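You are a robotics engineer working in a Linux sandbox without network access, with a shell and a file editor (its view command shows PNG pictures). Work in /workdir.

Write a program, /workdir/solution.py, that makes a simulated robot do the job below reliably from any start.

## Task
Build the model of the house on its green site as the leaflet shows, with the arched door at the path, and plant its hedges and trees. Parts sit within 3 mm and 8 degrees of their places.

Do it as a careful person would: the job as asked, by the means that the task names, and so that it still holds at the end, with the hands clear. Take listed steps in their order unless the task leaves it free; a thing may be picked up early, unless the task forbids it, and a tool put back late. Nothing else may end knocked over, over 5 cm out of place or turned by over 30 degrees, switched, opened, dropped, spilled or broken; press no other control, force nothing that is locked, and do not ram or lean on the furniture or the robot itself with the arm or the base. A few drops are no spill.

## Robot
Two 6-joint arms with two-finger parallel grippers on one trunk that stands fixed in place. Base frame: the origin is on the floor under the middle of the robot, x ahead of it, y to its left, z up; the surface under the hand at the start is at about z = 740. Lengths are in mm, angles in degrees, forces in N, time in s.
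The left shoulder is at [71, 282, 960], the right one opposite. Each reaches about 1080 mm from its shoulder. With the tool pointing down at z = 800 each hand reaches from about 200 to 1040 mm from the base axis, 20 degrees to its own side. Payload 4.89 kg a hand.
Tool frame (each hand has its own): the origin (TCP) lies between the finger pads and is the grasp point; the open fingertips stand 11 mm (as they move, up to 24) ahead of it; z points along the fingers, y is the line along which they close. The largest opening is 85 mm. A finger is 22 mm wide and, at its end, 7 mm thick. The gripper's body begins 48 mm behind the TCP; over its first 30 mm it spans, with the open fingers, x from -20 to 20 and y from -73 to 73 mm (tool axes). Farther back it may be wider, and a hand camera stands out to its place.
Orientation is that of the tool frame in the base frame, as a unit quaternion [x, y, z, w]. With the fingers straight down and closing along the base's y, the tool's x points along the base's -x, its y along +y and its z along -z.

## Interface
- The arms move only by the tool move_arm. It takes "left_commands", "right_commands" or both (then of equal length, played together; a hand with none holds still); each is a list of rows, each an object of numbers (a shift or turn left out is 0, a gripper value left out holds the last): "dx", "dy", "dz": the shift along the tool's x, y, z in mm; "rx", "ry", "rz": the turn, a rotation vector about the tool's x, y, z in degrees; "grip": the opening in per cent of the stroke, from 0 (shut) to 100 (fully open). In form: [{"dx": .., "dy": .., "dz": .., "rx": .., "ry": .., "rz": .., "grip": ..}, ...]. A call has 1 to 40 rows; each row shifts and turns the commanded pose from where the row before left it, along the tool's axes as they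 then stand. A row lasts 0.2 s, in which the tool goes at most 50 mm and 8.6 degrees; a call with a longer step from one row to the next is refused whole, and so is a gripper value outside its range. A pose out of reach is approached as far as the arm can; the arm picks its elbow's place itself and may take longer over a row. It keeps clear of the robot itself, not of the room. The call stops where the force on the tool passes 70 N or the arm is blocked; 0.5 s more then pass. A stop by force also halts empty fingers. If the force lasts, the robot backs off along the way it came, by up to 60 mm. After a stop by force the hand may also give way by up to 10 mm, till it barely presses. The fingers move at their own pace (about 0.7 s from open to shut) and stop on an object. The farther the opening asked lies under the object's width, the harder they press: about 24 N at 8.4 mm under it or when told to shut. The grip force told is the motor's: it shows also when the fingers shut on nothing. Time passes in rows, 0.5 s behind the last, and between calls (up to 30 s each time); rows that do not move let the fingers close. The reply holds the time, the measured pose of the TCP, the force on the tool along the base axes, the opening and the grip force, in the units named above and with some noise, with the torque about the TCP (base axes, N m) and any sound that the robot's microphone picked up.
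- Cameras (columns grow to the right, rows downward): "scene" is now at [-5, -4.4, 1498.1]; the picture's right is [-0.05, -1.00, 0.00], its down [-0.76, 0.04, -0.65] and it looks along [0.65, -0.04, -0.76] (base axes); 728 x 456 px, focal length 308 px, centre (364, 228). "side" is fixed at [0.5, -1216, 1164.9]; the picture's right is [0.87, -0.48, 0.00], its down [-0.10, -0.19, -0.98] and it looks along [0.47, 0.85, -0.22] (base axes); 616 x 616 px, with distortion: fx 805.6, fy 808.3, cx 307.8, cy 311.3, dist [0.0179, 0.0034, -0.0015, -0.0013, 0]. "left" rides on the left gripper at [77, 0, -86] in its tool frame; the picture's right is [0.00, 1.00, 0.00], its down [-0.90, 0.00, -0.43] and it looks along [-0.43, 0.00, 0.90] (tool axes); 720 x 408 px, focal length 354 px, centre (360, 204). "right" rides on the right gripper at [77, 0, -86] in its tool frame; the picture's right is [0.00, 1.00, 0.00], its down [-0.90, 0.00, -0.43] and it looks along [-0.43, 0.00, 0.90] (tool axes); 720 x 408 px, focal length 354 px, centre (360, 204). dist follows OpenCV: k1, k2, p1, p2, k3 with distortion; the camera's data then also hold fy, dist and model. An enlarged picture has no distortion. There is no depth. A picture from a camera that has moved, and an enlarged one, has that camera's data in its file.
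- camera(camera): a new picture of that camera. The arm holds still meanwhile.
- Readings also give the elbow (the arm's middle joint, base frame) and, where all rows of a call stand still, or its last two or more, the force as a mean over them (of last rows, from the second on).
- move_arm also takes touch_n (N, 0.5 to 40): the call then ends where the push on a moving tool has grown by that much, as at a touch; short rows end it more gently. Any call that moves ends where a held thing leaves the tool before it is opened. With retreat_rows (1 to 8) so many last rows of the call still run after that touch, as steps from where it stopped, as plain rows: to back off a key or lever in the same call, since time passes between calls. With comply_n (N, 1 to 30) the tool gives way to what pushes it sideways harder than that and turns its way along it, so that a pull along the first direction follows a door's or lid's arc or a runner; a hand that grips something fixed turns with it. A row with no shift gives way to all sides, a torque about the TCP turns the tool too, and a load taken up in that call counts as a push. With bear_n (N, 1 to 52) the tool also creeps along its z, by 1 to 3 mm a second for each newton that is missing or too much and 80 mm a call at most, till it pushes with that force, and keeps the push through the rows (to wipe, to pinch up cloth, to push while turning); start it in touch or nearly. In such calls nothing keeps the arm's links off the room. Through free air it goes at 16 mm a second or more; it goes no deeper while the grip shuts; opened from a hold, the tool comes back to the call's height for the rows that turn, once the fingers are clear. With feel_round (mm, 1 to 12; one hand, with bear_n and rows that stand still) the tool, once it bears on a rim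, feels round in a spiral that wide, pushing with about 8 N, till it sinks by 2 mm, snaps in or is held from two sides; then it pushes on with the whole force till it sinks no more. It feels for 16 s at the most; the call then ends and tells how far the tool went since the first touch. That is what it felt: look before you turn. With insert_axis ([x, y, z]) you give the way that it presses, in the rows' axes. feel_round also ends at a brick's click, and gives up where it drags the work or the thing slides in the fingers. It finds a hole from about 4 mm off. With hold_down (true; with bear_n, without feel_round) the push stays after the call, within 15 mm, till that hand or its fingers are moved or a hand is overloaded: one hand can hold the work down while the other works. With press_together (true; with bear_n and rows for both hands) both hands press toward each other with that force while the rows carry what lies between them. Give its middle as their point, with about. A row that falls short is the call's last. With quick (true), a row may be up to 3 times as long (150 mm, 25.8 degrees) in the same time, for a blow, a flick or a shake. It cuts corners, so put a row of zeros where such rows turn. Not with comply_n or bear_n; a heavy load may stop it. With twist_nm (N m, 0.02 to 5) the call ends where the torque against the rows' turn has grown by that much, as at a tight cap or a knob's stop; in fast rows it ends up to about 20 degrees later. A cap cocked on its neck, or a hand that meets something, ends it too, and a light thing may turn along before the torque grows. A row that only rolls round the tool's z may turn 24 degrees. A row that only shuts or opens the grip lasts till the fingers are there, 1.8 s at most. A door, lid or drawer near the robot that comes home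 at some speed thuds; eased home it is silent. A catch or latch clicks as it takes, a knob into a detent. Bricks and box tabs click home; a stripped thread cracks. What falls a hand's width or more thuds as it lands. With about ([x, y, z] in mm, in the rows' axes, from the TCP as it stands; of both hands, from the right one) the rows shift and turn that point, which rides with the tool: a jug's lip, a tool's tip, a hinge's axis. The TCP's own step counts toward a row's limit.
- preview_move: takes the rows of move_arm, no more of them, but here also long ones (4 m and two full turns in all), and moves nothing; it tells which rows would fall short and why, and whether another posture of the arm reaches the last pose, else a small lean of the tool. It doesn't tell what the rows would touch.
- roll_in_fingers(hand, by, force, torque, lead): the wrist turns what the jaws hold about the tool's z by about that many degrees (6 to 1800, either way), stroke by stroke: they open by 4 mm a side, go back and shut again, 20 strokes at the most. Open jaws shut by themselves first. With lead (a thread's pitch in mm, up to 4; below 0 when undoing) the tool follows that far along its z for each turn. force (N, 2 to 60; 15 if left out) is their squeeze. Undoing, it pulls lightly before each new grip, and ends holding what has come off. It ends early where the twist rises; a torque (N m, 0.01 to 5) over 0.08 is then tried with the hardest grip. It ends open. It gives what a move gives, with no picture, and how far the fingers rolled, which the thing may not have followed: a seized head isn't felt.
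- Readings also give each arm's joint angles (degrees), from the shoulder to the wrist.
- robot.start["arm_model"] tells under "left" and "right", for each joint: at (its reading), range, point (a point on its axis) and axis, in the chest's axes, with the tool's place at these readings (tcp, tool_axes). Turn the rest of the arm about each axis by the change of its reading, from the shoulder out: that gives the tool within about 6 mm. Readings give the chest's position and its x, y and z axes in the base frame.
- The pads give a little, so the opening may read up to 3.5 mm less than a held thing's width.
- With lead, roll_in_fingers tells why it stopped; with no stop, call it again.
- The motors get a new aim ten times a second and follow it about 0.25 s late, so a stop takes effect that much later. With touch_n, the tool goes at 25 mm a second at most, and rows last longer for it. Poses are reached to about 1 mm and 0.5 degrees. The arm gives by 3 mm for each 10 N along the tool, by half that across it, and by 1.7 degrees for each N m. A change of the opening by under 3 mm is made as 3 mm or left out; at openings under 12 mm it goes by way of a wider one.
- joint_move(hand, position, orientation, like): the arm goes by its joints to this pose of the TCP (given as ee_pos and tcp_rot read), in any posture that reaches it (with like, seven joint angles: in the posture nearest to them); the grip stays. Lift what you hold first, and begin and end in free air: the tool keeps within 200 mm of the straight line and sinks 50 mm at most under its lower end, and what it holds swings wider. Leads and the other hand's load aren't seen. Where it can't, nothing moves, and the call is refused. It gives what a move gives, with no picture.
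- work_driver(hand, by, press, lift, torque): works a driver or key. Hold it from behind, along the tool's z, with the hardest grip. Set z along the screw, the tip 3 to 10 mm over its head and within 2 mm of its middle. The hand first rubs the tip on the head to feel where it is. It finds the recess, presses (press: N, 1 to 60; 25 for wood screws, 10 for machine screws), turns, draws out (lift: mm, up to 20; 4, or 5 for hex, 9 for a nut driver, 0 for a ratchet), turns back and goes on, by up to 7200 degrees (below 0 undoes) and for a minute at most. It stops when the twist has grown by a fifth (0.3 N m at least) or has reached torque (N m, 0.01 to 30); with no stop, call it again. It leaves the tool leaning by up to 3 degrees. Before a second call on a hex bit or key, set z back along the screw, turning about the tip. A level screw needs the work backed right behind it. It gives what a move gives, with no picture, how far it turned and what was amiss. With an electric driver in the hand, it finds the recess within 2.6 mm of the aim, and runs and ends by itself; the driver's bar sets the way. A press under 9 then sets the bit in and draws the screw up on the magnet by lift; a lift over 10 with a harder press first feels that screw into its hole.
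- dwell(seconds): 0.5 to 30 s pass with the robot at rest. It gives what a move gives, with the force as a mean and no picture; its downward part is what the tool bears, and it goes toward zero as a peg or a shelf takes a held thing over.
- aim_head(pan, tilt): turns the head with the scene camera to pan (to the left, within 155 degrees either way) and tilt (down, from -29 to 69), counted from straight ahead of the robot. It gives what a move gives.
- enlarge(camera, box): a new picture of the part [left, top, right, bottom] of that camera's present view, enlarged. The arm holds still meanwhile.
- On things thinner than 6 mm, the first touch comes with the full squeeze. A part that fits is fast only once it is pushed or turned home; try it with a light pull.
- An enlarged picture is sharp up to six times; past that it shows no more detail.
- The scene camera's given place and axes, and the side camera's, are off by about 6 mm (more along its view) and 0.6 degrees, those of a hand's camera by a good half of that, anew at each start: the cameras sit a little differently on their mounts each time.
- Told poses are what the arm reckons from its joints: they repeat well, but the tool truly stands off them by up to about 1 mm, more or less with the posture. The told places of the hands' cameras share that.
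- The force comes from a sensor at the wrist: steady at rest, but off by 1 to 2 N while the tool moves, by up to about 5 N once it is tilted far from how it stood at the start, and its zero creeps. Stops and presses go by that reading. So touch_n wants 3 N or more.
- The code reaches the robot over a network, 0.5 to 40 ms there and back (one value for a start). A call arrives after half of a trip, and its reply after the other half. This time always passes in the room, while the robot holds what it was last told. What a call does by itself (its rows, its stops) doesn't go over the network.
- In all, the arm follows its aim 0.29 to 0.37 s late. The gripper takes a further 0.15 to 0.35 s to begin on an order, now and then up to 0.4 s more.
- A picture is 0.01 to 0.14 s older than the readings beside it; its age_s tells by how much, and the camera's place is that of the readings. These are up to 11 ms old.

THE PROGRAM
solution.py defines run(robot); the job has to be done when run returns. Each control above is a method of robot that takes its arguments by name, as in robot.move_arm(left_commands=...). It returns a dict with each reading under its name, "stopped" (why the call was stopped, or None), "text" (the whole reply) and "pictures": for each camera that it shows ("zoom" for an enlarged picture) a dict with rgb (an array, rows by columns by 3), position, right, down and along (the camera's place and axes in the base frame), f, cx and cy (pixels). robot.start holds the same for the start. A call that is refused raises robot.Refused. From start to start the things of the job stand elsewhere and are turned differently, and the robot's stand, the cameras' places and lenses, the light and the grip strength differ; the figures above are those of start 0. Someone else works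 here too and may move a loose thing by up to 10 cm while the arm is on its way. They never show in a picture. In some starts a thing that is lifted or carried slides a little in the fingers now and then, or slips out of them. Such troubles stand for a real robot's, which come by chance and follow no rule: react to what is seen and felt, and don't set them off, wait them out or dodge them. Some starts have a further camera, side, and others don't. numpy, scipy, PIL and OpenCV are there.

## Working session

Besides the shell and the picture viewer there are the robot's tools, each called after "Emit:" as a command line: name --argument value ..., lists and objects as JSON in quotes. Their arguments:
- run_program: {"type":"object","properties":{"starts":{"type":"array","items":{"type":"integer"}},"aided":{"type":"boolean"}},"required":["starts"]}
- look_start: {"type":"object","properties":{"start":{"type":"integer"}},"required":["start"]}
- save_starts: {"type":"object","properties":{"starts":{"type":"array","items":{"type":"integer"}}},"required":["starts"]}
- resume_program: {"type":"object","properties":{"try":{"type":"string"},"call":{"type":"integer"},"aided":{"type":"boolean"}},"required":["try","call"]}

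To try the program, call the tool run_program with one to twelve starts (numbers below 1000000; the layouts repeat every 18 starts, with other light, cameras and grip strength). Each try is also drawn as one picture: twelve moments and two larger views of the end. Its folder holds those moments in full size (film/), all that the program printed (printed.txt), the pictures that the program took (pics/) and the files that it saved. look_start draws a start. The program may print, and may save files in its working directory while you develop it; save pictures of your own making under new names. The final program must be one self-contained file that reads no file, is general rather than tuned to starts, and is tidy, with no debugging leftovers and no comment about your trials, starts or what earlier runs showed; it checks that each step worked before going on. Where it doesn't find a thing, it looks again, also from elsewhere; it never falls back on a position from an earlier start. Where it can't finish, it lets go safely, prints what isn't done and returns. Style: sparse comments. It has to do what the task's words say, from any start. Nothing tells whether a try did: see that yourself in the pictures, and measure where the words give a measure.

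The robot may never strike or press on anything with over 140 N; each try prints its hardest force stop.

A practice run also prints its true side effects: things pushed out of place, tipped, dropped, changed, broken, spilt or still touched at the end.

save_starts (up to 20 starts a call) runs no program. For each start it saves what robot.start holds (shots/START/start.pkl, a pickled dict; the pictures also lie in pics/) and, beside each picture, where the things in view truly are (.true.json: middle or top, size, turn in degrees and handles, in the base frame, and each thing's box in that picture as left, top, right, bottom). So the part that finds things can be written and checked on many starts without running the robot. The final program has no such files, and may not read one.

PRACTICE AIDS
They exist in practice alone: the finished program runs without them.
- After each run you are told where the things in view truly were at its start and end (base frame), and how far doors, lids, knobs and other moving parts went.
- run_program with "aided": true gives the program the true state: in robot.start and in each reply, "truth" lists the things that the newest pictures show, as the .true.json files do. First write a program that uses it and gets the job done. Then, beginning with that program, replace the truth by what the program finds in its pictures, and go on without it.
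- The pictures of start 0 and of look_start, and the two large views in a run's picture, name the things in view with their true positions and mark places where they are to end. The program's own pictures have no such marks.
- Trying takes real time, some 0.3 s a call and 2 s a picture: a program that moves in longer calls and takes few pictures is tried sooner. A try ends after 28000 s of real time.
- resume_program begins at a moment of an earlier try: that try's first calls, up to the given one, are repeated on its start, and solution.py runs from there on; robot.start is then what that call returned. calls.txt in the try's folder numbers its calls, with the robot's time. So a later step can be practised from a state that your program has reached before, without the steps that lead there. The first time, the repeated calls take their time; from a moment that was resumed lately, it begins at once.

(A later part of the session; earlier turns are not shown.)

```bash
cd /workdir && cat src/f_bench.py
```

```text
# ---------------------------------------------------------------- the bench: what is where

TABLE_HEIGHT = 740
SURE = 0.7
LEEWAY = 25  # under a carried part, which may slide in the fingers


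class Bench:
    """The robot's picture of the table, and its ways to bring that up to date."""

    def __init__(self, robot):
        self.robot = robot
        self.arms = [Arm(robot, 'left'), Arm(robot, 'right')]
        self.head = Eye(robot)
        self.eyes = {arm: Eye(robot, arm) for arm in self.arms}
        self.site = Part(SITE, np.eye(4))
        self.tray = Body(tray_shape(), parent=self.site)
        self.table = Body(Shape().solid(corners((-450, 550), (-900, 900), (TABLE - 30, TABLE))), parent=self.site)
        self.easel = Part(EASEL, np.eye(4))
        self.parts, self.lost, self.mistakes = [], [], []

    def at(self, *point):
        return apply(self.site.T, point)

    def things(self, but=None):
        return [body for body in (self.site, self.tray, self.table, self.easel, *self.parts) if body is not but]

    def covers(self):
        return [body for arm in self.arms for body in arm.bodies(3.0)]

    def other(self, arm):
        return self.arms[arm is self.arms[0]]

    def travel(self, arm, goal):
        """Takes the hand and its load to a pose, no higher than it must to pass over everything."""
        shapes = [(gripper(round(arm.width)), np.eye(4))]
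        if arm.load:
            shapes += [(arm.load.shape, inv(arm.hold))]
        bodies, start = self.things(arm.load) + self.other(arm).bodies()[-2:], arm.aim
        need = min(LEEWAY if arm.load else 16, 3 + gap(start, goal)[0] / 3 + gap(start, goal)[1])

        def least(poses, limit):
            return min(clearance(shape, T @ offset, bodies, limit) for T in poses for shape, offset in shapes)

        def legs(route):
            """The poses of each leg of a route from the start, if the arm can follow it."""
            out, joints = [], arm.joints
            with suppress(Trouble):
                for A, B in zip([start] + route, route):
                    poses, joints = arm.way(A, joints, B, 20)
                    out.append([A] + poses)
                return out

        def climbs(T, top, ways):
            """Ways up from T, first straight and then aside, that bring the hand no closer to things than need be."""
            rise = max(0, top - T[2, 3])
            for straight, aside in ways:
                low, high = shift(0, 0, min(rise, straight)) @ T, shift(aside + rise * Z) @ T
                stages = (T, low, least([T], 5) - 1), (low, high, least([low], need + 1) - 1)
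                if all(least(line(A, B, 15), limit) >= limit for A, B, limit in stages) and legs([high]):
                    yield [low, high]

        upward = [(330, 0 * X)]
        aslant = [(straight, apply(turn(Z, yaw), 110 * X)) for straight in (60, 0) for yaw in range(0, 360, 45)]
        for ways, top in itertools.product((upward, upward + aslant), min(start[2, 3], goal[2, 3]) + np.arange(0, 330, 15)):
            ups, downs = ([way for way in climbs(T, top, ways) if least(way[1:], need) >= need] for T in (start, goal))
            for up, down in itertools.product(ups[:5], downs[:5]):
                route = up + down[::-1] + [goal]
                if (poses := legs(route)) and least(poses[2], need) >= need:
                    return arm.go(*route, step=35 if arm.load else 45)
        raise Trouble('there is no free way')

    def park(self, arm):
        """Takes a hand to the side, from where its camera watches the site."""
        if gap(arm.aim, arm.home)[0] > 5:
            self.travel(arm, arm.home)
        if arm.width < 80 and not arm.load:
            arm.grip(85)

    def register(self, views):
        """Lines the pictures up with the site."""
        for view, (scale, reaches) in itertools.product(views, ((1.0, (4, 2.5)), (2.6, (2.5,)))):
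            small = view.near(view.ground(view.size / 2, self.at(0, 0, 0)[2]), scale)
            fit([(small, self.site), (small, self.tray)], {view.slack: view.play}, self.things(), reaches)
        return views

    def views_of(self, point, width, arm=None, own=True):
        """Close pictures of a point from the head, from the parked hand and from the working hand."""
        covers, views = self.covers(), []
        for eye in [self.head] + [self.eyes[a] for a in self.arms if a is not arm]:
            if eye.view.inside(eye.view.project(point), 10):
                views.append(eye.closeup(point, width, covers))
        if arm and own:
            views.append(self.eyes[arm].whole(covers))
        return self.register(views)

    def find_site(self):
        """Narrows the head's view down to the site, and gives the last close picture."""
        pan, tilt_down = self.robot.start['head pan, tilt']
        floor, deviations = TABLE_HEIGHT + BOARD - TABLE, (20, 20, 3, 0.5, 0.5, 5)

        def likely(view):
            poses = search(view, SITE, [-Z], floor, (), lambda points: np.hypot(*points.T[:2]) < 1200, 6)
            return [site for _, site in settled(SITE, poses, [view], (), deviations)[:2]]

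        for aside in (0, 25, -25):
            if aside:
                self.robot.aim_head(pan=pan + aside, tilt=tilt_down)
            whole = self.head.whole(self.covers())
            for hint in [site.middle for site in likely(whole)] + [whole.ground(whole.size / 2, floor)]:
                for site in likely(self.head.closeup(hint, 900, whole.covers)):
                    near = self.head.closeup(site.middle, 560, whole.covers)
                    match, site = settled(SITE, [site.T, site.T @ SITE.twins[0]], [near], (), deviations)[0]
                    if match.quality > SURE:
                        self.site.T = placed(turn(Z, heading(site.T[:3, 0])), site.T[:3, 3])
                        return near
        raise Trouble('the site is not to be seen')

    def find_easel(self):
        view = self.head.closeup(self.at(170, 0, 80), 900, self.covers())
        poses = search(view, EASEL, [-Z], self.at(0, 0, TABLE)[2], (), lambda p: apply(inv(self.site.T), p)[:, 0] > 90, 5)
        guess = self.site.T @ shift(100, 0, TABLE)
        poses += [slide(view, Body(EASEL.shape, guess @ turn(Z, a)), 120) for a in range(-15, 16, 5)]
        match, easel = settled(EASEL, poses, [view], [self.site], (30, 30, 1, 0.5, 0.5, 8))[0]
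        self.easel.T = easel.T if match.edges > 0.6 else guess

    def sight(self, view):
        """Moves a picture's camera freely till the site fits; tells what share of its edges do."""
        told, tried = view.slack.anchor, []
        view.slack.T, view.slack.anchor = told, None
        for T in (told, self.site.T @ inv(slide(view, self.site, 35)) @ told):
            view.slack.T = T
            for scale, reaches in ((0.5, (6, 4, 2.5)), (2.6, (4, 2.5))):
                result = fit([(view.near(self.site.middle, scale), self.site)], {view.slack: (10, 10, 15, 2, 2, 2)}, (), reaches)
            tried.append((result.share(), view.slack.T))
        (share, view.slack.T), view.slack.anchor = max(tried, key=lambda pair: pair[0]), told
        return share

    def calibrate(self):
        """Finds the site, and how each camera truly sits, from views of the site from many sides."""
        for arm in self.arms:
            arm.go(shift(0, 0, max(0, arm.home[2, 3] - arm.aim[2, 3])) @ arm.aim, arm.home)
        views = [self.find_site()]
        self.find_easel()
        for arm in self.arms:
            for yaw, pitch in ((-90, 32), (-20, 48), (-20, 12), (60, 25)):
                poses = (looking_at(self.site.middle, 310, (s * yaw - 50 + 50 * s) * arm.outward, pitch) for s in np.linspace(1, 0, 11))
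                pose = next((T for T in poses if arm.reaches(T) and clearance(gripper(85), T, self.things(), 20) >= 20), None)
                if pose is not None:
                    self.travel(arm, pose)
                    views.append(self.eyes[arm].whole(self.covers()))
            arm.home = looking_at(self.at(-20, 0, 40), 620, -72 * arm.outward, 58)
            self.park(arm)
            self.other(arm).beside = [Body(gripper(85), arm.home)]
        for _ in range(2):
            shares = [self.sight(view) for view in views]
            good = [view for view, share in zip(views, shares) if share > 0.85 * max(shares)]
            free = {self.site: (20, 20, 20, 0.02, 0.02, 3), **{view.slack: view.play / 2 for view in good}}
            free.update({view.mount: (4, 4, 6, 0.5, 0.5, 0.5) for view in good})
            fit([(view, self.site) for view in good], free, (), (2.5, 2.5))
        for eye in (self.head, *self.eyes.values()):
            tones = []
            for view in (view for view in good if view.mount is eye.mount):
                uv, paints = view.skin(self.site)
                tones.append(view.sample(view.tones, uv[paints == 'white']))
            if not tones:
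                raise Trouble('a camera does not show the site')
            eye.mount.white = np.median(np.vstack(tones), 0)[:2]
        pairs = [(view, body) for view in self.overview() for body in (self.site, self.tray)]
        fit(pairs, {self.head.mount: (4, 4, 6, 0.5, 0.5, 0.5)}, self.things(), (5, 3, 2.5))
        for eye in self.eyes.values():
            view = eye.closeup(self.site.middle, 620, self.covers())
            self.sight(view)
            self.register([view])
            eye.parked = inv(view.slack.anchor) @ view.slack.T

    def overview(self):
        return [self.head.closeup(self.at(-115, y, 0), 620, self.covers()) for y in (290, 0, -310)]

    def slots(self, kind):
        """The poses of a kind in the stands and racks."""
        if kind.foot:
            spots = [(x, y, -19, a) for x, y, length in STANDS if length == kind.foot[0] for a in (-90, 90)[:3 - kind.order]]
        else:
            spots = [(x, y, -18.2, 0) for x, y in (COLUMN_HOLES if kind is COLUMN else RACK_HOLES)] * (not kind.order)
        return [self.site.T @ shift(x, y, z) @ turn(Z, a) for x, y, z, a in spots]

    def doubt(self, part, others):
        """How unlikely a pose is because the part would stick in other things or float, or was seen there in error before."""
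        kind = part.kind
        socketed = any(kind.miss(part.T, T)[0] < 5 for T in self.slots(kind))
        parts = [body for body in others if body in self.parts and not (socketed and {kind, body.kind} & {CANOPY, ROOF})]
        free = 0 if socketed else clearance(part.shape, part.T, others, 25)
        known = any(other.kind is kind and max(kind.miss(other.T, part.T)) < 10 for other in self.mistakes)
        return 0.25 * (clearance(part.shape, part.T, parts, 0) < -2.6) + 0.02 * max(0, -free - 2) + 0.015 * max(0, free - 4) + 0.1 * known

    def on_table(self, points):
        x, y, _ = apply(inv(self.site.T), points).T
        behind = apply(inv(self.easel.T), points)
        return (np.abs(x + 60) < 320) & (np.abs(y) < 640) & ((behind[:, 0] < 30) | (np.abs(behind[:, 1]) > 215))

    def look_for(self, kind, views, searched, region, ways, bar):
        """Takes note of the missing parts of a kind that the pictures show well enough; ways lists sets of directions down."""
        others, floor = self.things(), self.at(0, 0, BOARD)[2]
        poses = [T for T in self.slots(kind) if region(T[None, :3, 3])]
        for view, downs in itertools.product(searched, ways):
            if downs is kind.any_way:
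                found = [lined_up(Body(kind.shape, T), view, views) for T in search(view, kind, downs, floor, others, region, 25)]
                poses += [T for _, T in sorted(found, key=lambda pair: -pair[0])[:8]]
            else:
                poses += search(view, kind, downs, floor, others, region, 5)
        poses = [kind.nearest(part.T, np.eye(4)) for _, part in settled(kind, poses, views, others, doubt=self.doubt)]
        for match, part in settled(kind, distinct(kind.shape, poses, 5, 8), views, others, doubt=self.doubt):
            if self.missing(kind) and match.quality > bar - 0.1 and self.doubt(part, self.things()) < 0.2:
                match, part = best_twin(match, part, views, self.things(), self.doubt)
                if match.quality > bar and match.edges > SURE:
                    self.parts.append(part)

    def missing(self, kind):
        return sum(step[0] is kind for step in LEAFLET) - sum(part.kind is kind for part in self.parts)

    def covered(self, part):
        """Whether the part is built in, under others."""
        return False

    def fill_in(self, views):
        """Looks for all the missing parts: first in the stands and sockets, then anywhere on the table."""
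        kinds = sorted(dict.fromkeys(step[0] for step in LEAFLET), key=lambda kind: -kind.shape.radius)
        slots = [Part(kind, T) for kind in kinds for T in self.slots(kind)]
        for x in sorted({round(part.T[0, 3]) for part in slots}):
            row = [pair for part in slots if round(part.T[0, 3]) == x and self.missing(part.kind)
                   for pair in settled(part.kind, [part.T], views, self.things(), (0.5, 0.5, 0.3, 1, 1, 0.3))]
            for match, part in sorted(row, key=lambda pair: -pair[0].quality):
                if self.missing(part.kind) and match.quality - self.doubt(part, self.things()) > SURE + 0.06:
                    self.parts.append(part)
        for usual, kind in itertools.product((True, False), kinds):
            if self.missing(kind):
                self.look_for(kind, views, views, self.on_table, [kind.rests[:2] if usual else kind.rests], SURE + (0.12 if usual else 0.05))

    def survey(self, hands):
        """Looks over the table for the parts that are not known or no longer where they were."""
        for arm in self.arms:
            self.park(arm)
        views = self.overview()
        for arm in self.arms if hands else ():
            for x, y in ((-130, 40), (-90, 320)):
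                self.travel(arm, looking_at(self.at(x, y * arm.outward, BOARD), 400, 0, 20))
                views.append(self.eyes[arm].whole(self.covers()))
            self.park(arm)
        self.register(views)
        known = list(self.parts)
        self.fill_in(views)
        for part in [part for part in known if not self.covered(part)]:
            match = settled(part.kind, [part.T], views, self.things(part), (1, 1, 1, 1, 1, 1))[0][0]
            if match.length > 60 and match.quality < SURE - 0.08:
                self.lose(part)
        if any(part not in self.parts for part in known):
            self.fill_in(views)

    def lose(self, part):
        self.parts.remove(part)
        self.lost.append(part)

    def hunt(self, kind, point):
        """Looks from several sides for a part that may lie any way up near a point."""
        point = np.r_[point[:2], self.at(0, 0, 0)[2]]
        for arm in self.arms:
            self.park(arm)
        views = self.views_of(point, 480)
        arm = min(self.arms, key=lambda arm: strain(arm, shift(point)))
        for choices in ([(0, 8), (0, 20), (0, 35)], [(yaw * arm.outward, 35) for yaw in (-90, 90, -45)]):
            pose = next((T for T in (looking_at(point, 380, *choice) for choice in choices) if arm.reaches(T, self.things())), None)
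            if pose is not None:
                self.travel(arm, pose)
                views += self.register([self.eyes[arm].whole(self.covers())])
        self.park(arm)

        def nearby(points):
            return np.linalg.norm((points - point)[:, :2], axis=1) < 190
        self.look_for(kind, views, views[:1] + views[-2:], nearby, [kind.rests], SURE + 0.16)
        if self.missing(kind):
            self.look_for(kind, views, views[:1] + views[-2:], nearby, [kind.rests, kind.any_way], SURE + 0.02)

    def inspect(self, part, arm):
        """Measures a loose part from close by, and follows it if it has been moved a little."""
        kind, others = part.kind, self.things(part)
        views = self.views_of(part.middle, 330, arm)
        poses = [part.T] + [slide(view, part, within, others) for view in (views[0], views[-1]) for within in (14, 110)]
        for by in (2, 1000):
            pairs = settled(kind, distinct(part.shape, poses, by, 5), views, others, (4, 4, 4, 5, 5, 5), self.doubt)
            poses = [fitted.T for _, fitted in pairs]
        fallen = kind in (LONG_SLATTED, SHORT_SLATTED) and pairs[0][1].T[2, 2] < 0.95
        match, best = pairs[0] if fallen else best_twin(*pairs[0], views, others, self.doubt)
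        if match.quality < SURE + (-0.04 if np.linalg.norm(best.middle - part.middle) < 5 else 0.06):
            self.lose(part)
            raise Trouble('it is not where it was')
        if fallen and upside_down(best, views + [self.eyes[arm].closeup(best.middle, 170, self.covers())], others):
            best.T = best.T @ kind.twins[0]
        part.T = kind.nearest(best.T, part.T)

    def measure(self, part, poses, frame, deviations, support, views):
        """Fits a part, and what it is to stand on, to close pictures; the first of the poses is the likeliest."""
        others, tried = self.things(part), []
        for T in poses:
            body = Body(part.shape, T)
            for scale, reaches in ((1.0, (3,)), (2.6, (4, 2.5))):
                fit([(view.near(body.middle, scale), body) for view in views], {body: stiff(body, frame, deviations)}, others, reaches)
            tried.append((hits(body, views, others) - 0.45, body.T))
        most = max(len(found) for found, _ in tried)
        _, T = max(tried, key=lambda pair: pair[0].sum() / most - min(0.03, apart(part.shape, pair[1], poses[0]) / 150))
        part.T = part.kind.nearest(T, poses[0])
        free = {part: stiff(part, frame, deviations), **{view.slack: view.play for view in views}}
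        if support is not self.site:
            free[support] = (1.5, 1.5, 0.7, 0.3, 0.3, 1)
        for reaches in ((4,), (2.5,)):
            pairs = [(view.near(part.middle, 2.6), body) for view in views for body in {part, self.site, support}]
            fit(pairs, free, self.things(), reaches)
        return Match(part, views, others)

    def measure_load(self, arm, support, hoped=(), bar=0.55):
        """Finds out how the part sits in the fingers; tells whether the pictures show that clearly enough."""
        part = arm.load
        part.T = arm.pose @ inv(arm.hold)
        views = self.views_of(apply(part.T, Z * 15), 300, arm)
        rolls, deviations = ((0,), (3, 0.8, 3, 0.5, 3, 0.5)) if part.kind.order else ((-4, 0, 4), (3, 0.8, 3, 3, 3, 3))
        moved = slipped(views, part, arm.pose, rolls, self.things(part))
        poses = [part.T, *hoped, *moved] + (trunk_ways(moved[0], views, self.things(part)) if part.kind is ROUND_TREE else [])
        clear = self.measure(part, poses, arm.pose, deviations, support, views).edges > bar
        if clear:
            arm.hold = inv(part.T) @ arm.pose
        part.T = arm.pose @ inv(arm.hold)
        return clear

    def check_load(self, arm, support):
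        if not self.measure_load(arm, support):
            raise Trouble('it cannot be made out in the hand')
```

```bash
cd /workdir && ls runs/028_start12989/pics | head -30; ls runs/028_start12989/film; head -c 1500 runs/028_start12989/printed.txt; cat ov.py
```

```text
000_left.json
000_left.png
000_right.json
000_right.png
000_scene.json
000_scene.png
000_side.json
000_side.png
004_scene.json
004_scene.png
005_zoom.json
005_zoom.png
006_zoom.json
006_zoom.png
007_zoom.json
007_zoom.png
010_left.json
010_left.png
012_left.json
012_left.png
015_left.json
015_left.png
019_right.json
019_right.png
021_right.json
021_right.png
024_right.json
024_right.png
026_zoom.json
026_zoom.png
00_0s.png
01_24s.png
02_66s.png
03_124s.png
04_160s.png
05_276s.png
06_450s.png
07_564s.png
08_696s.png
09_862s.png
10_1181s.png
11_1345s.png
The house is built and planted.
3538s real, cpu 995, 723 calls, placed 20
import sys,glob,cv2,numpy as np
run=glob.glob(f'runs/{sys.argv[1]}*')[0]
ims=[cv2.imread(f'{run}/o/{n}.jpg') for n in sys.argv[2:]]
w=max(i.shape[1] for i in ims); im=np.vstack([np.pad(i,((0,0),(0,w-i.shape[1]),(0,0))) for i in ims])
cv2.imwrite('v/a.jpg',cv2.resize(im,None,fx=0.8,fy=0.8,interpolation=cv2.INTER_AREA))
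```

```bash
cd /workdir && python3 -c "
import cv2,numpy as np,glob
r='runs/028_start12989/pics/'
fs=sorted(glob.glob(r+'*.png'),key=lambda f:int(f.split('/')[-1].split('_')[0]))
print([f.split('/')[-1] for f in fs[14:60]])
"

```

```text
['026_zoom.png', '028_zoom.png', '029_zoom.png', '030_zoom.png', '031_zoom.png', '032_zoom.png', '033_zoom.png', '034_zoom.png', '036_left.png', '039_left.png', '043_right.png', '045_right.png', '050_zoom.png', '051_zoom.png', '052_left.png', '062_zoom.png', '063_zoom.png', '064_left.png', '074_zoom.png', '075_zoom.png', '076_left.png', '081_zoom.png', '082_zoom.png', '083_left.png', '086_zoom.png', '087_zoom.png', '088_zoom.png', '091_left.png', '093_left.png', '097_right.png', '099_right.png', '101_zoom.png', '103_zoom.png', '104_zoom.png', '106_left.png', '108_left.png', '111_zoom.png', '113_zoom.png', '114_zoom.png', '116_left.png', '118_left.png', '120_zoom.png', '122_zoom.png', '123_zoom.png', '125_right.png', '127_right.png']
```

View /workdir/runs/028_start12989/pics/000_scene.png

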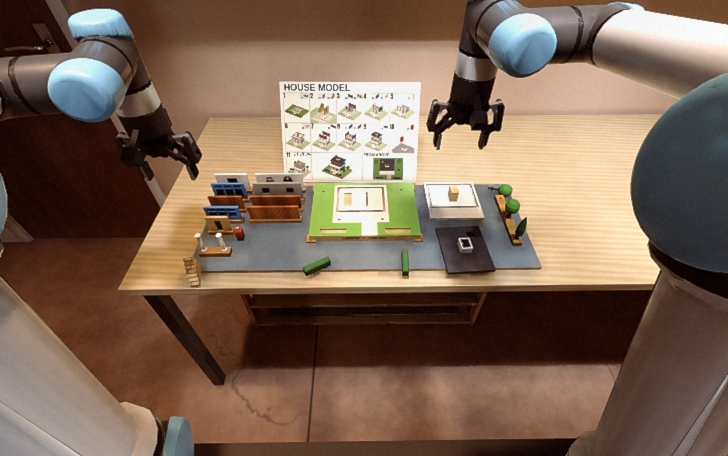

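```bash
cd /workdir && ls runs | grep -E "start(11|29|47)$"; for r in $(ls runs | grep -E "start(11|29)$"); do echo $r; grep -E "SURVEY|HUNT" runs/$r/log.txt | cut -c1-150; done; echo; grep -h -E "^\[[0-9]+\] SURVEY" runs/02[568]*/log.txt | cut -c1-100 | grep -v "missing \[\]"
```

```text
013_start11
020_start11
026_start29
013_start11
020_start11
[41] SURVEY 207s missing ['staircase']
[85] SURVEY 88s missing ['staircase']
[93] HUNT 154s staircase missing 1
[101] HUNT 139s staircase missing 1
[109] HUNT 140s staircase missing 1
[116] HUNT 156s staircase missing 0 (array([-258.6,  413.8,    1.3]), 11, array([ 2.9,  1.4,  0.7, 17. ]))
[655] HUNT 14s hedge missing 0 (array([-140.2,   78.1,    8.1]), 90, array([-0.1,  0.4, -0.4, 90. ]))
[658] SURVEY 1s missing []
[704] SURVEY 6s missing []
[739] SURVEY 2s missing []
026_start29
[37] SURVEY 209s missing []
[440] HUNT 69s short slatted wall missing 1
[443] SURVEY 2s missing []
[666] SURVEY 2s missing []

[533] SURVEY 48s missing ['long slatted wall', 'low glazed wall', 'short slatted wall']
[570] SURVEY 100s missing ['long slatted wall', 'low glazed wall', 'short slatted wall']
[649] SURVEY 36s missing ['long slatted wall', 'low glazed wall', 'short slatted wall']
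[662] SURVEY 94s missing ['long slatted wall', 'low glazed wall', 'short slatted wall']
[741] SURVEY 34s missing ['long slatted wall', 'low glazed wall', 'short slatted wall']
[754] SURVEY 92s missing ['long slatted wall', 'low glazed wall', 'short slatted wall']
[833] SURVEY 34s missing ['long slatted wall', 'low glazed wall', 'short slatted wall']
[846] SURVEY 88s missing ['long slatted wall', 'low glazed wall', 'short slatted wall']
[925] SURVEY 35s missing ['long slatted wall', 'low glazed wall', 'short slatted wall']
[938] SURVEY 79s missing ['long slatted wall', 'low glazed wall', 'short slatted wall']
[1017] SURVEY 24s missing ['long slatted wall', 'low glazed wall', 'short slatted wall']
[1030] SURVEY 92s missing ['long slatted wall', 'low glazed wall', 'short slatted wall']
[1109] SURVEY 21s missing ['long slatted wall', 'low glazed wall', 'short slatted wall']
[1122] SURVEY 78s missing ['long slatted wall', 'low glazed wall', 'short slatted wall']
[1201] SURVEY 34s missing ['long slatted wall', 'low glazed wall', 'short slatted wall']
[1214] SURVEY 78s missing ['long slatted wall', 'low glazed wall', 'short slatted wall']
[1293] SURVEY 35s missing ['long slatted wall', 'low glazed wall', 'short slatted wall']
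[1306] SURVEY 73s missing ['long slatted wall', 'low glazed wall', 'short slatted wall']
[38] SURVEY 174s missing ['staircase']
[83] SURVEY 70s missing ['staircase']grep: runs/013_start11/log.txt: No such file or directory
```

```bash
cd /workdir && cat src/c_find.py && cat dev.py
```

```text
# ---------------------------------------------------------------- finding things

def stiff(body, frame, deviations):
    """The stiffness for a fit in which the body strays by so much along and about a frame's axes."""
    A = adjoint(inv(frame) @ body.world) / np.array(deviations, float)[:, None]
    return A.T @ A


def loose(body, deviations):
    """The stiffness for a fit in which the body's middle strays by so much along and about the base axes."""
    return stiff(body, shift(body.middle), deviations)


def scan(view, body, spots, others=()):
    """How well the body matches the picture with its middle moved to each of the pixel spots."""
    _, uv, normals, _ = view.outline(body, others, 3.0, 0)
    dots, paints = view.skin(body, others)
    if len(uv) < 6:
        return np.zeros(len(spots))
    moves = np.round(spots - view.project(body.middle)).astype(np.int32)

    def mean(maps, points, layers):
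        some = slice(None, None, len(points) // 70 + 1)
        u, v = (points[some, k].astype(np.int32) + moves[:, k, None] for k in (0, 1))
        seen = (u >= 0) & (v >= 0) & (u < view.size[0]) & (v < view.size[1])
        return (np.take(maps, (layers[some] * view.size[1] + v) * view.size[0] + u, mode='clip') * seen).mean(1) / 255

    score = mean(view.ridges, uv, facing(normals))
    for paint in set(paints):
        mine = dots[paints == paint]
        score += 0.6 * len(mine) / len(dots) * mean(view.likeness(paint), mine, np.zeros(len(mine), int))
    return score


def coarse(view, body):
    return view.near(body.middle, 32 / body.shape.radius)


def moved_to(view, body, spot):
    ray = view.rays(spot)
    return shift(view.eye + ray * view.f / view.scale(body.middle) - body.middle) @ body.world


def slide(view, body, within, others=()):
    """The pose to which the body has to slide across the picture, by so many mm at most, to match it best."""
    view = coarse(view, body)
    reach = int(within * view.scale(body.middle)) + 1
    moves = np.mgrid[-reach:reach + 1, -reach:reach + 1].reshape(2, -1).T
    spots = view.project(body.middle) + moves
    score = scan(view, body, spots, others) - 0.06 * np.linalg.norm(moves, axis=1) / reach
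    return moved_to(view, body, spots[score.argmax()])


class Match:
    """How well a body agrees with pictures: the shares of its edges and colours that are there, and the edge length seen."""

    def __init__(self, body, views, others=()):
        edges, colours, self.length = [np.zeros(0)], [np.zeros(0)], 0.0
        for view in views:
            view = view.near(body.middle, 1.6)
            _, uv, normals, _ = view.outline(body, others, 2.5, 0)
            edges.append(view.edge_at(uv, normals))
            self.length = max(self.length, 2.5 * len(uv) / view.scale(body.middle))
            dots, paints = view.skin(body, others)
            for paint in set(paints):
                colours.append(view.paint_at(dots[paints == paint], paint))
        edges, colours = np.concatenate(edges), np.concatenate(colours)
        self.edges = edges.mean() if len(edges) > 8 else 0.0
        self.colours = colours.mean() if len(colours) > 2 else 0.5
        self.quality = 0.7 * self.edges + 0.3 * self.colours - max(0, 0.45 - self.colours)

    @property
    def evidence(self):
        return (self.quality - 0.5) * self.length ** 0.5


def refine(body, views, others=(), deviations=(6, 6, 1.5, 2, 2, 8)):
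    """Fits a free-standing body to the pictures, coarsely first."""
    views = [v for v in views if v.shows(body)]
    stiffness = {body: loose(body, deviations)}
    fit([(coarse(v, body), body) for v in views], stiffness, others, (3,), 3.0)
    fit([(v.near(body.middle, 2), body) for v in views], stiffness, others, (4, 2.5))
    return Match(body, views, others)


def resting(view, shape, R, spot, floor, bodies=()):
    """The pose, turned by R and seen at the spot, in which the shape lies on the floor level or on a broad body."""
    rise = -apply(R, shape.hull - shape.middle)[:, 2].min()
    point = view.ground(spot, floor + rise)
    if bodies:
        points = view.ground(spot, floor + rise + np.arange(170, -15, -2.0)[:, None])
        under = hidden(points - Z * rise, point + Z * 1e5, [body for body in bodies if body.shape.radius > 90], 0)
        point = points[under.argmax()] if under.any() else point
    return placed(R, point - apply(R, shape.middle))


def search(view, kind, downs, floor, bodies, region, most=10):
    """Likely poses of a kind in a picture, with one of some directions down; region tells for points whether it may be there."""
    shape, anyhow, centre = kind.shape, downs is kind.any_way, view.ground(view.size / 2, floor)
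    view = view.near(centre, (24 if anyhow else 32) / shape.radius)
    spots = np.mgrid[1:view.size[0]:2, 1:view.size[1]:2].reshape(2, -1).T
    points = view.ground(spots, floor + 25)
    size = max(3, int(shape.radius * view.scale(centre)))
    colour = view.likeness(shape.colour) / 255
    for body in bodies:
        if body.shape.colour == shape.colour:
            cv2.fillConvexPoly(colour, cv2.convexHull(view.project(apply(body.world, body.shape.hull)).astype(np.int32)), 0.1)
    colour = cv2.blur(colour, (size, size))[spots[:, 1], spots[:, 0]]
    busy = cv2.blur(view.ridges.max(0) / 255, (2 * size, 2 * size))[spots[:, 1], spots[:, 0]]
    promise = np.where(region(points) & (colour > 0.12), colour * np.minimum(busy, 0.4), 0)
    promise[hidden(points, view.eye, view.covers)] = 0
    cell, found = np.inf if anyhow else max(0.07 * view.f, 0.6 * size), []
    for _ in range(8):
        if promise.max() < 0.03:
            break
        anchor = spots[promise.argmax()]
        near = np.abs(spots - anchor).max(1) <= cell
        some = spots[np.argsort(-promise * near)[:min(1200, np.count_nonzero(promise * near))]]
        promise[near] = 0
        for down in downs:
            upright = abs(down[2]) > 0.99
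            for yaw in np.arange(0, 360 / kind.order if upright else 360, 9 if anyhow else 7.5) if kind.order or not upright else [0]:
                R = turn(Z, yaw) @ align(down, -Z)
                score = scan(view, Body(shape, resting(view, shape, R, anchor, floor)), some)
                found.append((score.max(), R, anchor, some[score.argmax()]))
    poses = []
    for _, R, anchor, spot in sorted(found, key=lambda f: -f[0])[:40 * most]:
        R = align(view.rays(anchor), view.rays(spot)) @ R if anyhow else R
        if len(poses) < most and all(np.abs(spot - s).max() > size / 3 or kind.miss(R, Q)[1] > 25 for Q, s in poses):
            poses.append((R, spot))
    return [resting(view, shape, R, spot, floor, bodies) for R, spot in poses]


def lined_up(body, view, views):
    """The match and the pose of the body where, along its ray of one view, the other views agree best."""
    ray = view.eye - body.middle
    moves = np.arange(-60, 120, 2.5)[:, None] * unit(ray)
    smalls = [coarse(other, body) for other in views if other is not view]
    score = sum(scan(small, body, small.project(body.middle + moves)) for small in smalls)
    return score.max(), shift(moves[score.argmax()]) @ body.world


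def settled(kind, poses, views, others, deviations=(6, 6, 4, 8, 8, 8), doubt=None):
    """The poses fitted to the pictures, as (match, part) pairs with the most telling first."""
    pairs = []
    for T in poses:
        part = Part(kind, T)
        match = refine(part, views, others, deviations)
        match.quality -= doubt(part, others) if doubt else 0
        pairs.append((match, part))
    return sorted(pairs, key=lambda pair: -pair[0].evidence)


def lead(first, second, views, others):
    """By how much the pictures favour one of two poses, going by the edges in which they differ."""
    total = 0.0
    for view in views:
        view = view.near(first.middle, 3)
        marks = [view.outline(body, others, 2.5, 0, FAINT)[1:3] for body in (first, second)]
        trees = [cKDTree(np.c_[uv, 3 * (n[:, 0] ** 2 - n[:, 1] ** 2), 6 * n[:, 0] * n[:, 1]]) for uv, n in marks]
        for sign, (uv, normals), mine, theirs in zip((1, -1), marks, trees, trees[::-1]):
            own = theirs.query(mine.data)[0] > 2.5
            if theirs.n and own.any():
                total += sign * (np.exp(-view.steps(uv[own], normals[own], 2)[0] ** 2 / 2).max(1) - 0.45).sum()
    return total


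def trunk_ways(T, views, others):
    """Poses of a round tree at T, turned about its crown to where the pictures show a trunk."""
    k, centre = np.arange(2500) + 0.5, apply(T, Z * 53)
    z = 1 - k / 1250
    ways = np.c_[np.cos(2.39996 * k) * np.sqrt(1 - z * z), np.sin(2.39996 * k) * np.sqrt(1 - z * z), z]
    points, score = centre - ways * np.arange(25, 52, 5)[:, None, None], 0
    for view in views:
        view = view.near(centre, 1.2)
        uv = view.project(points)
        normals = np.broadcast_to(unit(uv[-1] - uv[0]) @ [[0, 1], [-1, 0]], uv.shape).reshape(-1, 2)
        uv = uv.reshape(-1, 2)
        sides = sum(view.edge_at(uv + side * 3.5 * view.scale(centre) * normals, normals) for side in (-1, 1))
        seen = view.inside(uv) & ~hidden(points.reshape(-1, 3), view.eye, [Body(BALL, shift(centre)), *others, *view.covers])
        score += (((sides + view.paint_at(uv, 'bark')) / 3 - 0.4) * seen).reshape(len(points), -1).sum(0)
    poses = [shift(centre) @ align(T[:3, 2], way) @ shift(-centre) @ T for way in ways[np.argsort(-score)[:40]]]
    return distinct(ROUND_TREE.shape, poses, 12, 3)


def slat_shift(part, view, others):
    """By how many mm the slats run closer to the top edge of a wall than to its foot, and the weight of that."""
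    body, view = Body(part.shape, part.T), view.near(part.middle, 5)
    fit([(view, body)], {body: (1, 1, 1, 0.5, 0.5, 0.5)}, others, (3, 2.5), 3.0)
    end, face, height = body.shape.bounds[1]
    eye, inward = apply(inv(body.T), view.eye), np.arange(-0.9, 8, 0.2)
    lengths, weight = [], abs(unit(eye - body.shape.middle)[1]) * view.scale(body.middle)
    for z in (height - inward, inward):
        points = apply(body.T, corners(np.arange(4 - end, end - 4, 0.3), (face * np.sign(eye[1]),), z)).reshape(-1, len(z), 3)
        uv = view.project(points)
        seen = view.inside(uv).all(1) & ~hidden(points[:, 0], view.eye, [*others, *view.covers])
        light = np.log(view.sample(view.smooth, uv).sum(-1) + 12)
        stripes = (light - cv2.blur(light, (1, 13)))[seen]
        pattern = stripes[:, -15:].mean(1)
        lengths.append(0.2 * (pattern @ stripes[:, :-15]).sum() / max(pattern @ pattern, 1e-6))
        weight *= min(1, seen.sum() / 150)
    return lengths[0] - lengths[1], weight


def upside_down(part, views, others):
    """Whether the slats of a wall show that its top edge has been taken for its foot."""
    cues = [slat_shift(part, view, others) for view in views]
    return sum(np.clip(mm, -1, 1) * weight for mm, weight in cues if weight > 0.5) < 0


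def best_twin(match, part, views, others, doubt=None):
    """Of a fitted part and the poses that are easily taken for it, the one that the pictures bear out best."""
    kind = part.kind
    for _ in range(2):
        first = part
        poses = trunk_ways(part.T, views, others) if kind is ROUND_TREE else [part.T @ twin for twin in kind.twins]
        for rival_match, rival in settled(kind, poses, views, others, (4, 4, 4, 5, 5, 5), doubt):
            if rival_match.quality > match.quality - 0.12 and lead(rival, part, views, others) > 3 + 10 * (part.T[2, 2] - rival.T[2, 2]):
                match, part = rival_match, rival
        if part is first:
            break
    return match, part


def slipped(views, body, tool, rolls, others, most=5):
    """The poses that match the pictures best among those that a held body can slide or swing to between the pads."""
    moves = corners(np.arange(-18, 19, 2), (0,), np.arange(-18, 19, 2)) - 10 * unit(tool[2, :3] * (1, 0, 1))
    moves, pivot = moves @ tool[:3, :3].T, tool @ shift(0, 0, 10)
    views, found = [view.near(body.middle, 1.2) for view in views], []
    usual = 20 + sum(len(view.outline(body, others, 4.0, 0)[0]) for view in views)
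    for swing, roll in itertools.product(range(-36, 37, 3), rolls):
        T = pivot @ turn(Y, swing) @ turn(X, roll) @ inv(pivot) @ body.world
        seen = []
        for view in views:
            points, _, normals, _ = view.outline(Body(body.shape, T), others, 4.0, 0)
            uv = view.project(apply(T, points) + moves[:, None])
            seen.append(np.where(view.inside(uv), view.edge_at(uv, normals), 0.45))
        seen = np.hstack(seen)
        score = (seen - 0.45).sum(1) / usual - np.linalg.norm(moves, axis=1) / 500 - np.hypot(swing, roll) / 600
        found += [(score[k], shift(moves[k]) @ T) for k in np.argsort(-score)[:8]]
    return distinct(body.shape, [T for _, T in sorted(found, key=lambda pair: -pair[0])], 4.5, most)


def distinct(shape, poses, by, most):
    """The first few of the poses that lie more than so many mm apart."""
    out = []
    for T in poses:
        if len(out) < most and all(apart(shape, T, other) > by for other in out):
            out.append(T)
    return out


def apart(shape, A, B):
    return np.linalg.norm(apply(A, shape.hull) - apply(B, shape.hull), axis=1).max()


def hits(body, views, others):
    """For each visible edge point of the body: how exactly it lies on an edge of the pictures, from 0 to 1."""
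    out = [np.zeros(4)]
    for view in views:
        view = view.near(body.middle, 2.6)
        _, uv, normals, _ = view.outline(body, others, 2.5, 0)
        if len(uv):
            out.append((np.exp(-view.steps(uv, normals, 2)[0] ** 2 / 2).max(1) + view.edge_at(uv, normals)) / 2)
    return np.concatenate(out)
import glob, json, pickle, time, sys
from lib import *
from tools import load
np.set_printoptions(suppress=True,precision=2,linewidth=200)
NAMES={'arched wall':ARCHED,'stone wall':STONE,'long slatted wall':LONG_SLATTED,'short white wall':SHORT_WHITE,'tall glazed wall':TALL_GLAZED,'short slatted wall':SHORT_SLATTED,'low glazed wall':LOW_GLAZED,'partition':PARTITION,'staircase':STAIRS,'porch column':COLUMN,'canopy floor':CANOPY,'flat roof':ROOF,'chimney':CHIMNEY,'hedge':HEDGE}
def folder(k): return sorted(glob.glob(f'runs/01[123]_start{k}'))[-1]+'/'
def truths(things):
    out=[]
    for t in things:
        if t['name'] not in NAMES: continue
        kind=NAMES[t['name']]; R=turn(Z,t['yaw']+(90 if kind in (STAIRS,CANOPY,ROOF) else 0))
        out.append((kind,placed(R,t['centre']-apply(R,kind.shape.middle)),t['tilt']))
    return out
def truth(k):
    out=truths(json.load(open(f'shots/{k}/pics/000_scene.true.json'))['things'])
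    return out, shift([T for kd,T,_ in out if kd is STONE][0][:3,3]-[20,242,-19])
def draw(view, bodies, others=(), gain=1.3, z=2):
    im = (255*(view.rgb[:,:,::-1]/255.)**(1/gain)).astype(np.uint8); im=cv2.resize(im,None,fx=z,fy=z,interpolation=cv2.INTER_CUBIC)
    for b in bodies:
        p,uv,n,_=view.outline(b,others,4)
        if not len(p): continue
        off,st=view.steps(uv,n,3)
        for q,o in zip(uv,np.abs(off).min(1)):
            cv2.circle(im,(int(q[0]*z*8-4),int(q[1]*z*8-4)),6*z,(255,255,0) if o<1.3 else (0,0,255),-1,cv2.LINE_AA,3)
    return im
def mosaic(ims,out,cols=2,w=720):
    ims=[cv2.resize(i,(w,int(w*0.6)),interpolation=cv2.INTER_AREA) for i in ims]
    while len(ims)%cols: ims.append(ims[0]*0)
    cv2.imwrite(out,np.vstack([np.hstack(ims[i:i+cols]) for i in range(0,len(ims),cols)]))
class Fake:
    def __init__(self,run,n):
        self.run,self.n,self.R=run,n,[]
        f=open(run+'/replies.pkl','rb')
        while True:
            try: self.R.append(pickle.load(f))
            except EOFError: break
        files=sorted((f for f in glob.glob(run+'/pics/*.png') if '/000_' not in f),key=lambda f:int(f.split('/')[-1].split('_')[0]))
        calls=[i for i,r in enumerate(self.R) if i and r['pictures']]
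        self.files=dict(zip(calls[::-1],files[::-1])); self.start=dict(self.R[0]); self.start['pictures']={k:dict(v,rgb=np.zeros((int(v['cy']*2),int(v['cx']*2),3),np.uint8)) for k,v in self.R[0]['pictures'].items()}
    def reply(self,n):
        r=dict(self.R[n]); r['pictures']={k:dict(v,rgb=cv2.imread(self.files[n])[:,:,::-1].copy()) for k,v in r['pictures'].items()}
        return r
    def __getattr__(self,name):
        def call(**k):
            self.n+=1; return self.reply(self.n)
        return call
def state(run,n):
    run=sorted(glob.glob(f'runs/{run}*'))[0]; return restore(glob.glob(f'{run}/o/{n}_*.pkl')[0],Fake(run,n))
class Skip(Fake):
    """moves are ignored; each picture is the next recorded one"""
    def bind(self,b):
        self.b=b; b.travel=lambda *a:None; b.park=lambda *a:None
        for a in b.arms: a.go=lambda *x,**k:None
        cov=b.covers
        def covers():
            n=min([i for i in self.files if i>self.n] or [self.n])
            while 'left_ee_pos' not in self.R[n]: n-=1
            for a in b.arms: a.read(self.R[n])
            return cov()
        b.covers=covers
        return b
    def __getattr__(self,name):
        def call(**k):
            self.n=min(i for i in self.files if i>self.n); return self.reply(self.n)
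        return call
def skip(run,n):
    run=sorted(glob.glob(f'runs/{run}*'))[0]; f=Skip(run,n); b=restore(glob.glob(f'{run}/o/{n}_*.pkl')[0],f)
    for k in ('lost','mistakes'): b.__dict__.setdefault(k,[])
    for e in (b.head,*b.eyes.values()): e.__dict__.setdefault('parked',None)
    return f.bind(b)
```

```bash
cd /workdir && ls runs/028_start12989/o | grep pkl | head -3; cat snap.py; sed -n 1,98p src/b_parts.py
```

```text
107_hunt.pkl
115_inspect.pkl
125_measure_load.pkl


import pickle, json, os, time, sys, traceback
np.set_printoptions(suppress=True, precision=1, linewidth=220)
def _named():
    g = globals(); out = {}
    for k, v in list(g.items()):
        if isinstance(v, type) and v.__module__ == Kind.__module__: out[k] = v
        if isinstance(v, Kind): out[k] = v; out[k + '.shape'] = v.shape
    return out
def snapshot(b, name):
    ids = {id(v): k for k, v in _named().items()}; ids[id(b.robot)] = 'robot'; ids[id(b.tray.shape)] = 'tray'
    class P(pickle.Pickler):
        def persistent_id(self, o):
            if isinstance(o, np.ndarray) and o.dtype == np.uint8 and o.ndim == 3: return ('rgb', o.shape)
            return ids.get(id(o))
    with open(name, 'wb') as f: P(f).dump(b)
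def restore(name, robot):
    names = _named(); names['robot'] = robot; names['tray'] = tray_shape()
    class U(pickle.Unpickler):
        def persistent_load(self, k): return np.zeros(k[1], np.uint8) if isinstance(k, tuple) else names[k]
    b = U(open(name, 'rb')).load(); b.__dict__.setdefault('tried', [])
    for a in b.arms:
        if not hasattr(a, 'beside'): a.beside = [Body(gripper(85), b.other(a).home)]; a.limits[2, 0] += 14
    return b
def overlay(views, part, others, extra=()):
    ims = []
    for v in views:
        im = (255 * (v.rgb[:, :, ::-1] / 255.) ** 0.8).astype(np.uint8)
        for b, good in [(part, (255, 255, 0))] + [(x, (255, 0, 255)) for x in extra]:
            p, uv, n, _ = v.outline(b, others, 6)
            if len(p):
                for q, o in zip(uv, np.abs(v.steps(uv, n, 3)[0]).min(1)):
                    cv2.circle(im, (int(q[0] * 8 - 4), int(q[1] * 8 - 4)), 9, good if o < 1.6 else (0, 0, 255), -1, cv2.LINE_AA, 3)
        ims.append(cv2.resize(im, (660, 400), interpolation=cv2.INTER_AREA))
    return np.hstack(ims)


# ---------------------------------------------------------------- the parts

class Kind:
    """A sort of part, with its origin in the middle of its foot and z up.

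    order: how many turns about z look alike (0: round); rests: the directions that can point down;
    pinches: (point, closing axis, width, cost); depth: how far it goes in; flips: the axes of half turns
    that are easily overlooked; foot: the size of a square-edged foot.
    """

    def __init__(self, name, shape, order, rests, pinches, depth, flips=(), foot=None):
        self.name, self.shape, self.order, self.depth, self.foot = name, shape, order, depth, foot
        self.rests = [unit(r) for r in rests]
        self.pinches = [(np.array(p, float), axis, width, cost) for p, axis, width, cost in pinches]
        self.alike = [turn(Z, a) for a in np.arange(0, 360, 360 / (order or 24))]
        self.twins = [shift(shape.middle) @ turn(axis, 180) @ shift(-shape.middle) for axis in flips]

    @cached_property
    def any_way(self):
        """Directions all round that can point down, without those that look alike."""
        out = []
        for polar in range(0, 76 if self.shape.radius > 90 else 181, 15):
            count = int(23.9 * np.sin(np.radians(polar)) / self.order) + 1 if self.order else 1
            out += [apply(turn(Z, 360 * k / count / max(1, self.order)) @ turn(Y, -polar), -Z) for k in range(count)]
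        return out

    def nearest(self, T, to):
        """Of the poses that look like T, the one that is turned most like another."""
        if self.order:
            return min((T @ S for S in self.alike), key=lambda A: gap(A, to)[1])
        return placed(align(to[:3, 2], T[:3, 2]) @ to, T[:3, 3])

    def miss(self, T, goal):
        """How far, in mm and degrees, the part at T is from the goal."""
        up = shift(self.shape.middle * Z)
        return gap(self.nearest(T, goal) @ up, goal @ up)


class Part(Body):
    def __init__(self, kind, T):
        super().__init__(kind.shape, T)
        self.kind = kind


def wall(name, length, height, colour, panes=(), arches=(), depth=8):
    end, aside = length / 2 - 13, min(30, length / 2 - 12)
    pinches = [((u, 0, height - 13), Y, 6, min(abs(u) / 4, 8)) for u in sorted({0, -15, 15, -end, end})]
    pinches += [((u, 0, z), Y, 6, 10) for u, z in ((-end, height / 2), (end, height / 2), (-aside, 13), (aside, 13))]
    pinches += [((u, 0, height / 2), Z, height, 10) for u in (-aside, 0, aside)]
    pinches += [((0, 0, z), X, length, 12) for z in (12, height - 12) if length < 75]
    rests, flips = ([-Z, Y, -Y], (X, Y, Z)) if arches else ([-Z, Y], (X,))
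    return Kind(name, wall_shape(length, height, colour, panes, arches), 1 if arches else 2, rests, pinches, depth, flips, (length, 6))


def tree(name, colour, crown, pinches, lying):
    return Kind(name, tree_shape(crown, colour), 0, [-Z, lying], pinches, 11)


SITE = Kind('site', site_shape(), 1, [-Z], [], 0, [Z])
EASEL = Kind('leaflet', easel_shape(), 1, [-Z], [], 0)
PARTITION = wall('partition', 60, 58, 'tan', [(-8, 8, 9, 46)])
STONE = wall('stone wall', 140, 66, 'stone', [(-46, -24, 30, 50), (24, 46, 30, 50)])
ARCHED = wall('arched wall', 140, 66, 'white', arches=[(-41, -19, 21, 56.5), (10, 38, 9, 58.5)])
TALL_GLAZED = wall('tall glazed wall', 95, 66, 'blue', glazing((12, 47), (51, 60)))
SHORT_WHITE = wall('short white wall', 95, 66, 'white', [(-15, 15, 28, 52)])
LONG_SLATTED = wall('long slatted wall', 140, 54, 'rust', depth=7.3)
LOW_GLAZED = wall('low glazed wall', 95, 54, 'blue', glazing((18, 36), (40, 48)), depth=7.3)
SHORT_SLATTED = wall('short slatted wall', 95, 54, 'rust', depth=7.3)
STAIRS = Kind('staircase', stairs_shape(), 1, [-Z, Y, -Y, X, (-7, 0, 8)],
              [((10, 0, 32), Y, 22, 0), ((8, 0, 22), Y, 22, 1), ((-10, 0, 10), Y, 22, 8), ((18, 0, 10), Y, 22, 8),
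               ((0, 0, 6), X, 56, 12), ((23, 0, 27.5), Z, 55, 12)], 6, (Z, Z - X))
COLUMN = Kind('column', column_shape(), 0, [-Z, X, Z], [((0, 0, 60), Y, 14, 0), ((0, 0, 40), Y, 10, 2), ((0, 0, 13), Y, 14, 8)], 11, [X])
CANOPY = Kind('canopy floor', canopy_shape(), 1, [-Z], [((-12, 0, 37), Y, 22, 0), ((-12, 0, 37), X, 34, 3)], 5.3, [Z])
ROOF = Kind('roof', roof_shape(), 1, [-Z], [((0, 0, 24), X, 28, 0), ((0, 0, 24), Y, 36, 0)], 5.2, [Z])
CHIMNEY = Kind('chimney', chimney_shape(), 4, [-Z, X], [((0, 0, 29), Y, 18, 0), ((0, 0, 7), Y, 18, 8)], 7.5, [X])
HEDGE = Kind('hedge', hedge_shape(), 2, [-Z, (1, 0, -3), Y, Z],
             [((u, 0, 14), Y, 16, abs(u) / 3) for u in (0, -12, 12, -22, 22)] + [((0, 0, 14), X, 70, 10)]
             + [((u, 0, 12), Z, 24, 8) for u in (-22, 22)], 6, [X], (70, 16))
ROUND_TREE = tree('round tree', 'crown', [(31, 5), (41.5, 16.9), (52, 19.5), (62, 18.5), (70.5, 12.1), (74, 2)],
                  [((0, 0, 53), Y, 39, 0)], (0.945, 0, -0.33))
BALL = Shape().lathe([(20.5 * np.sin(t), 20.5 * np.cos(t)) for t in np.linspace(-1.4, 1.4, 6)])
CYPRESS = tree('cypress', 'leaf', [(17.5, 2.5), (31, 10.85), (51, 10.9), (75, 6.9), (92, 1)], [((0, 0, 46), Y, 22, 0)], X)

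# The leaflet's order: the kind, what it stands on, and its place there (x, y, height of the rim, turn).
LEAFLET = [
    (PARTITION, None, (0, -18, 0, 0)), (STAIRS, None, (0, 38, 0, 0)),
    (STONE, None, (51, 0, 0, 90)), (ARCHED, None, (-51, 0, 0, -90)),
    (TALL_GLAZED, None, (0, -67, 0, 0)), (SHORT_WHITE, None, (0, 67, 0, 0)),
    (COLUMN, None, (-84, -60, 0, 0)), (COLUMN, None, (-84, 60, 0, 0)),
    (CANOPY, None, (0, 0, 58, 0)),
    (LONG_SLATTED, CANOPY, (51, 0, 15.5, 90)), (LONG_SLATTED, CANOPY, (-51, 0, 15.5, 90)),
    (LOW_GLAZED, CANOPY, (0, -67, 15.5, 0)), (SHORT_SLATTED, CANOPY, (0, 67, 15.5, 0)),
    (ROOF, CANOPY, (0, 0, 62.2, 0)), (CHIMNEY, ROOF, (27.8, 45.9, 15, 0)),
    (CYPRESS, None, (-45, -122, 0, 0)), (ROUND_TREE, None, (35, 112, 0, 0)), (ROUND_TREE, None, (40, -122, 0, 0)),
    (HEDGE, None, (-127, 75, 0, 90)), (HEDGE, None, (-127, -100, 0, 90)),
]
```

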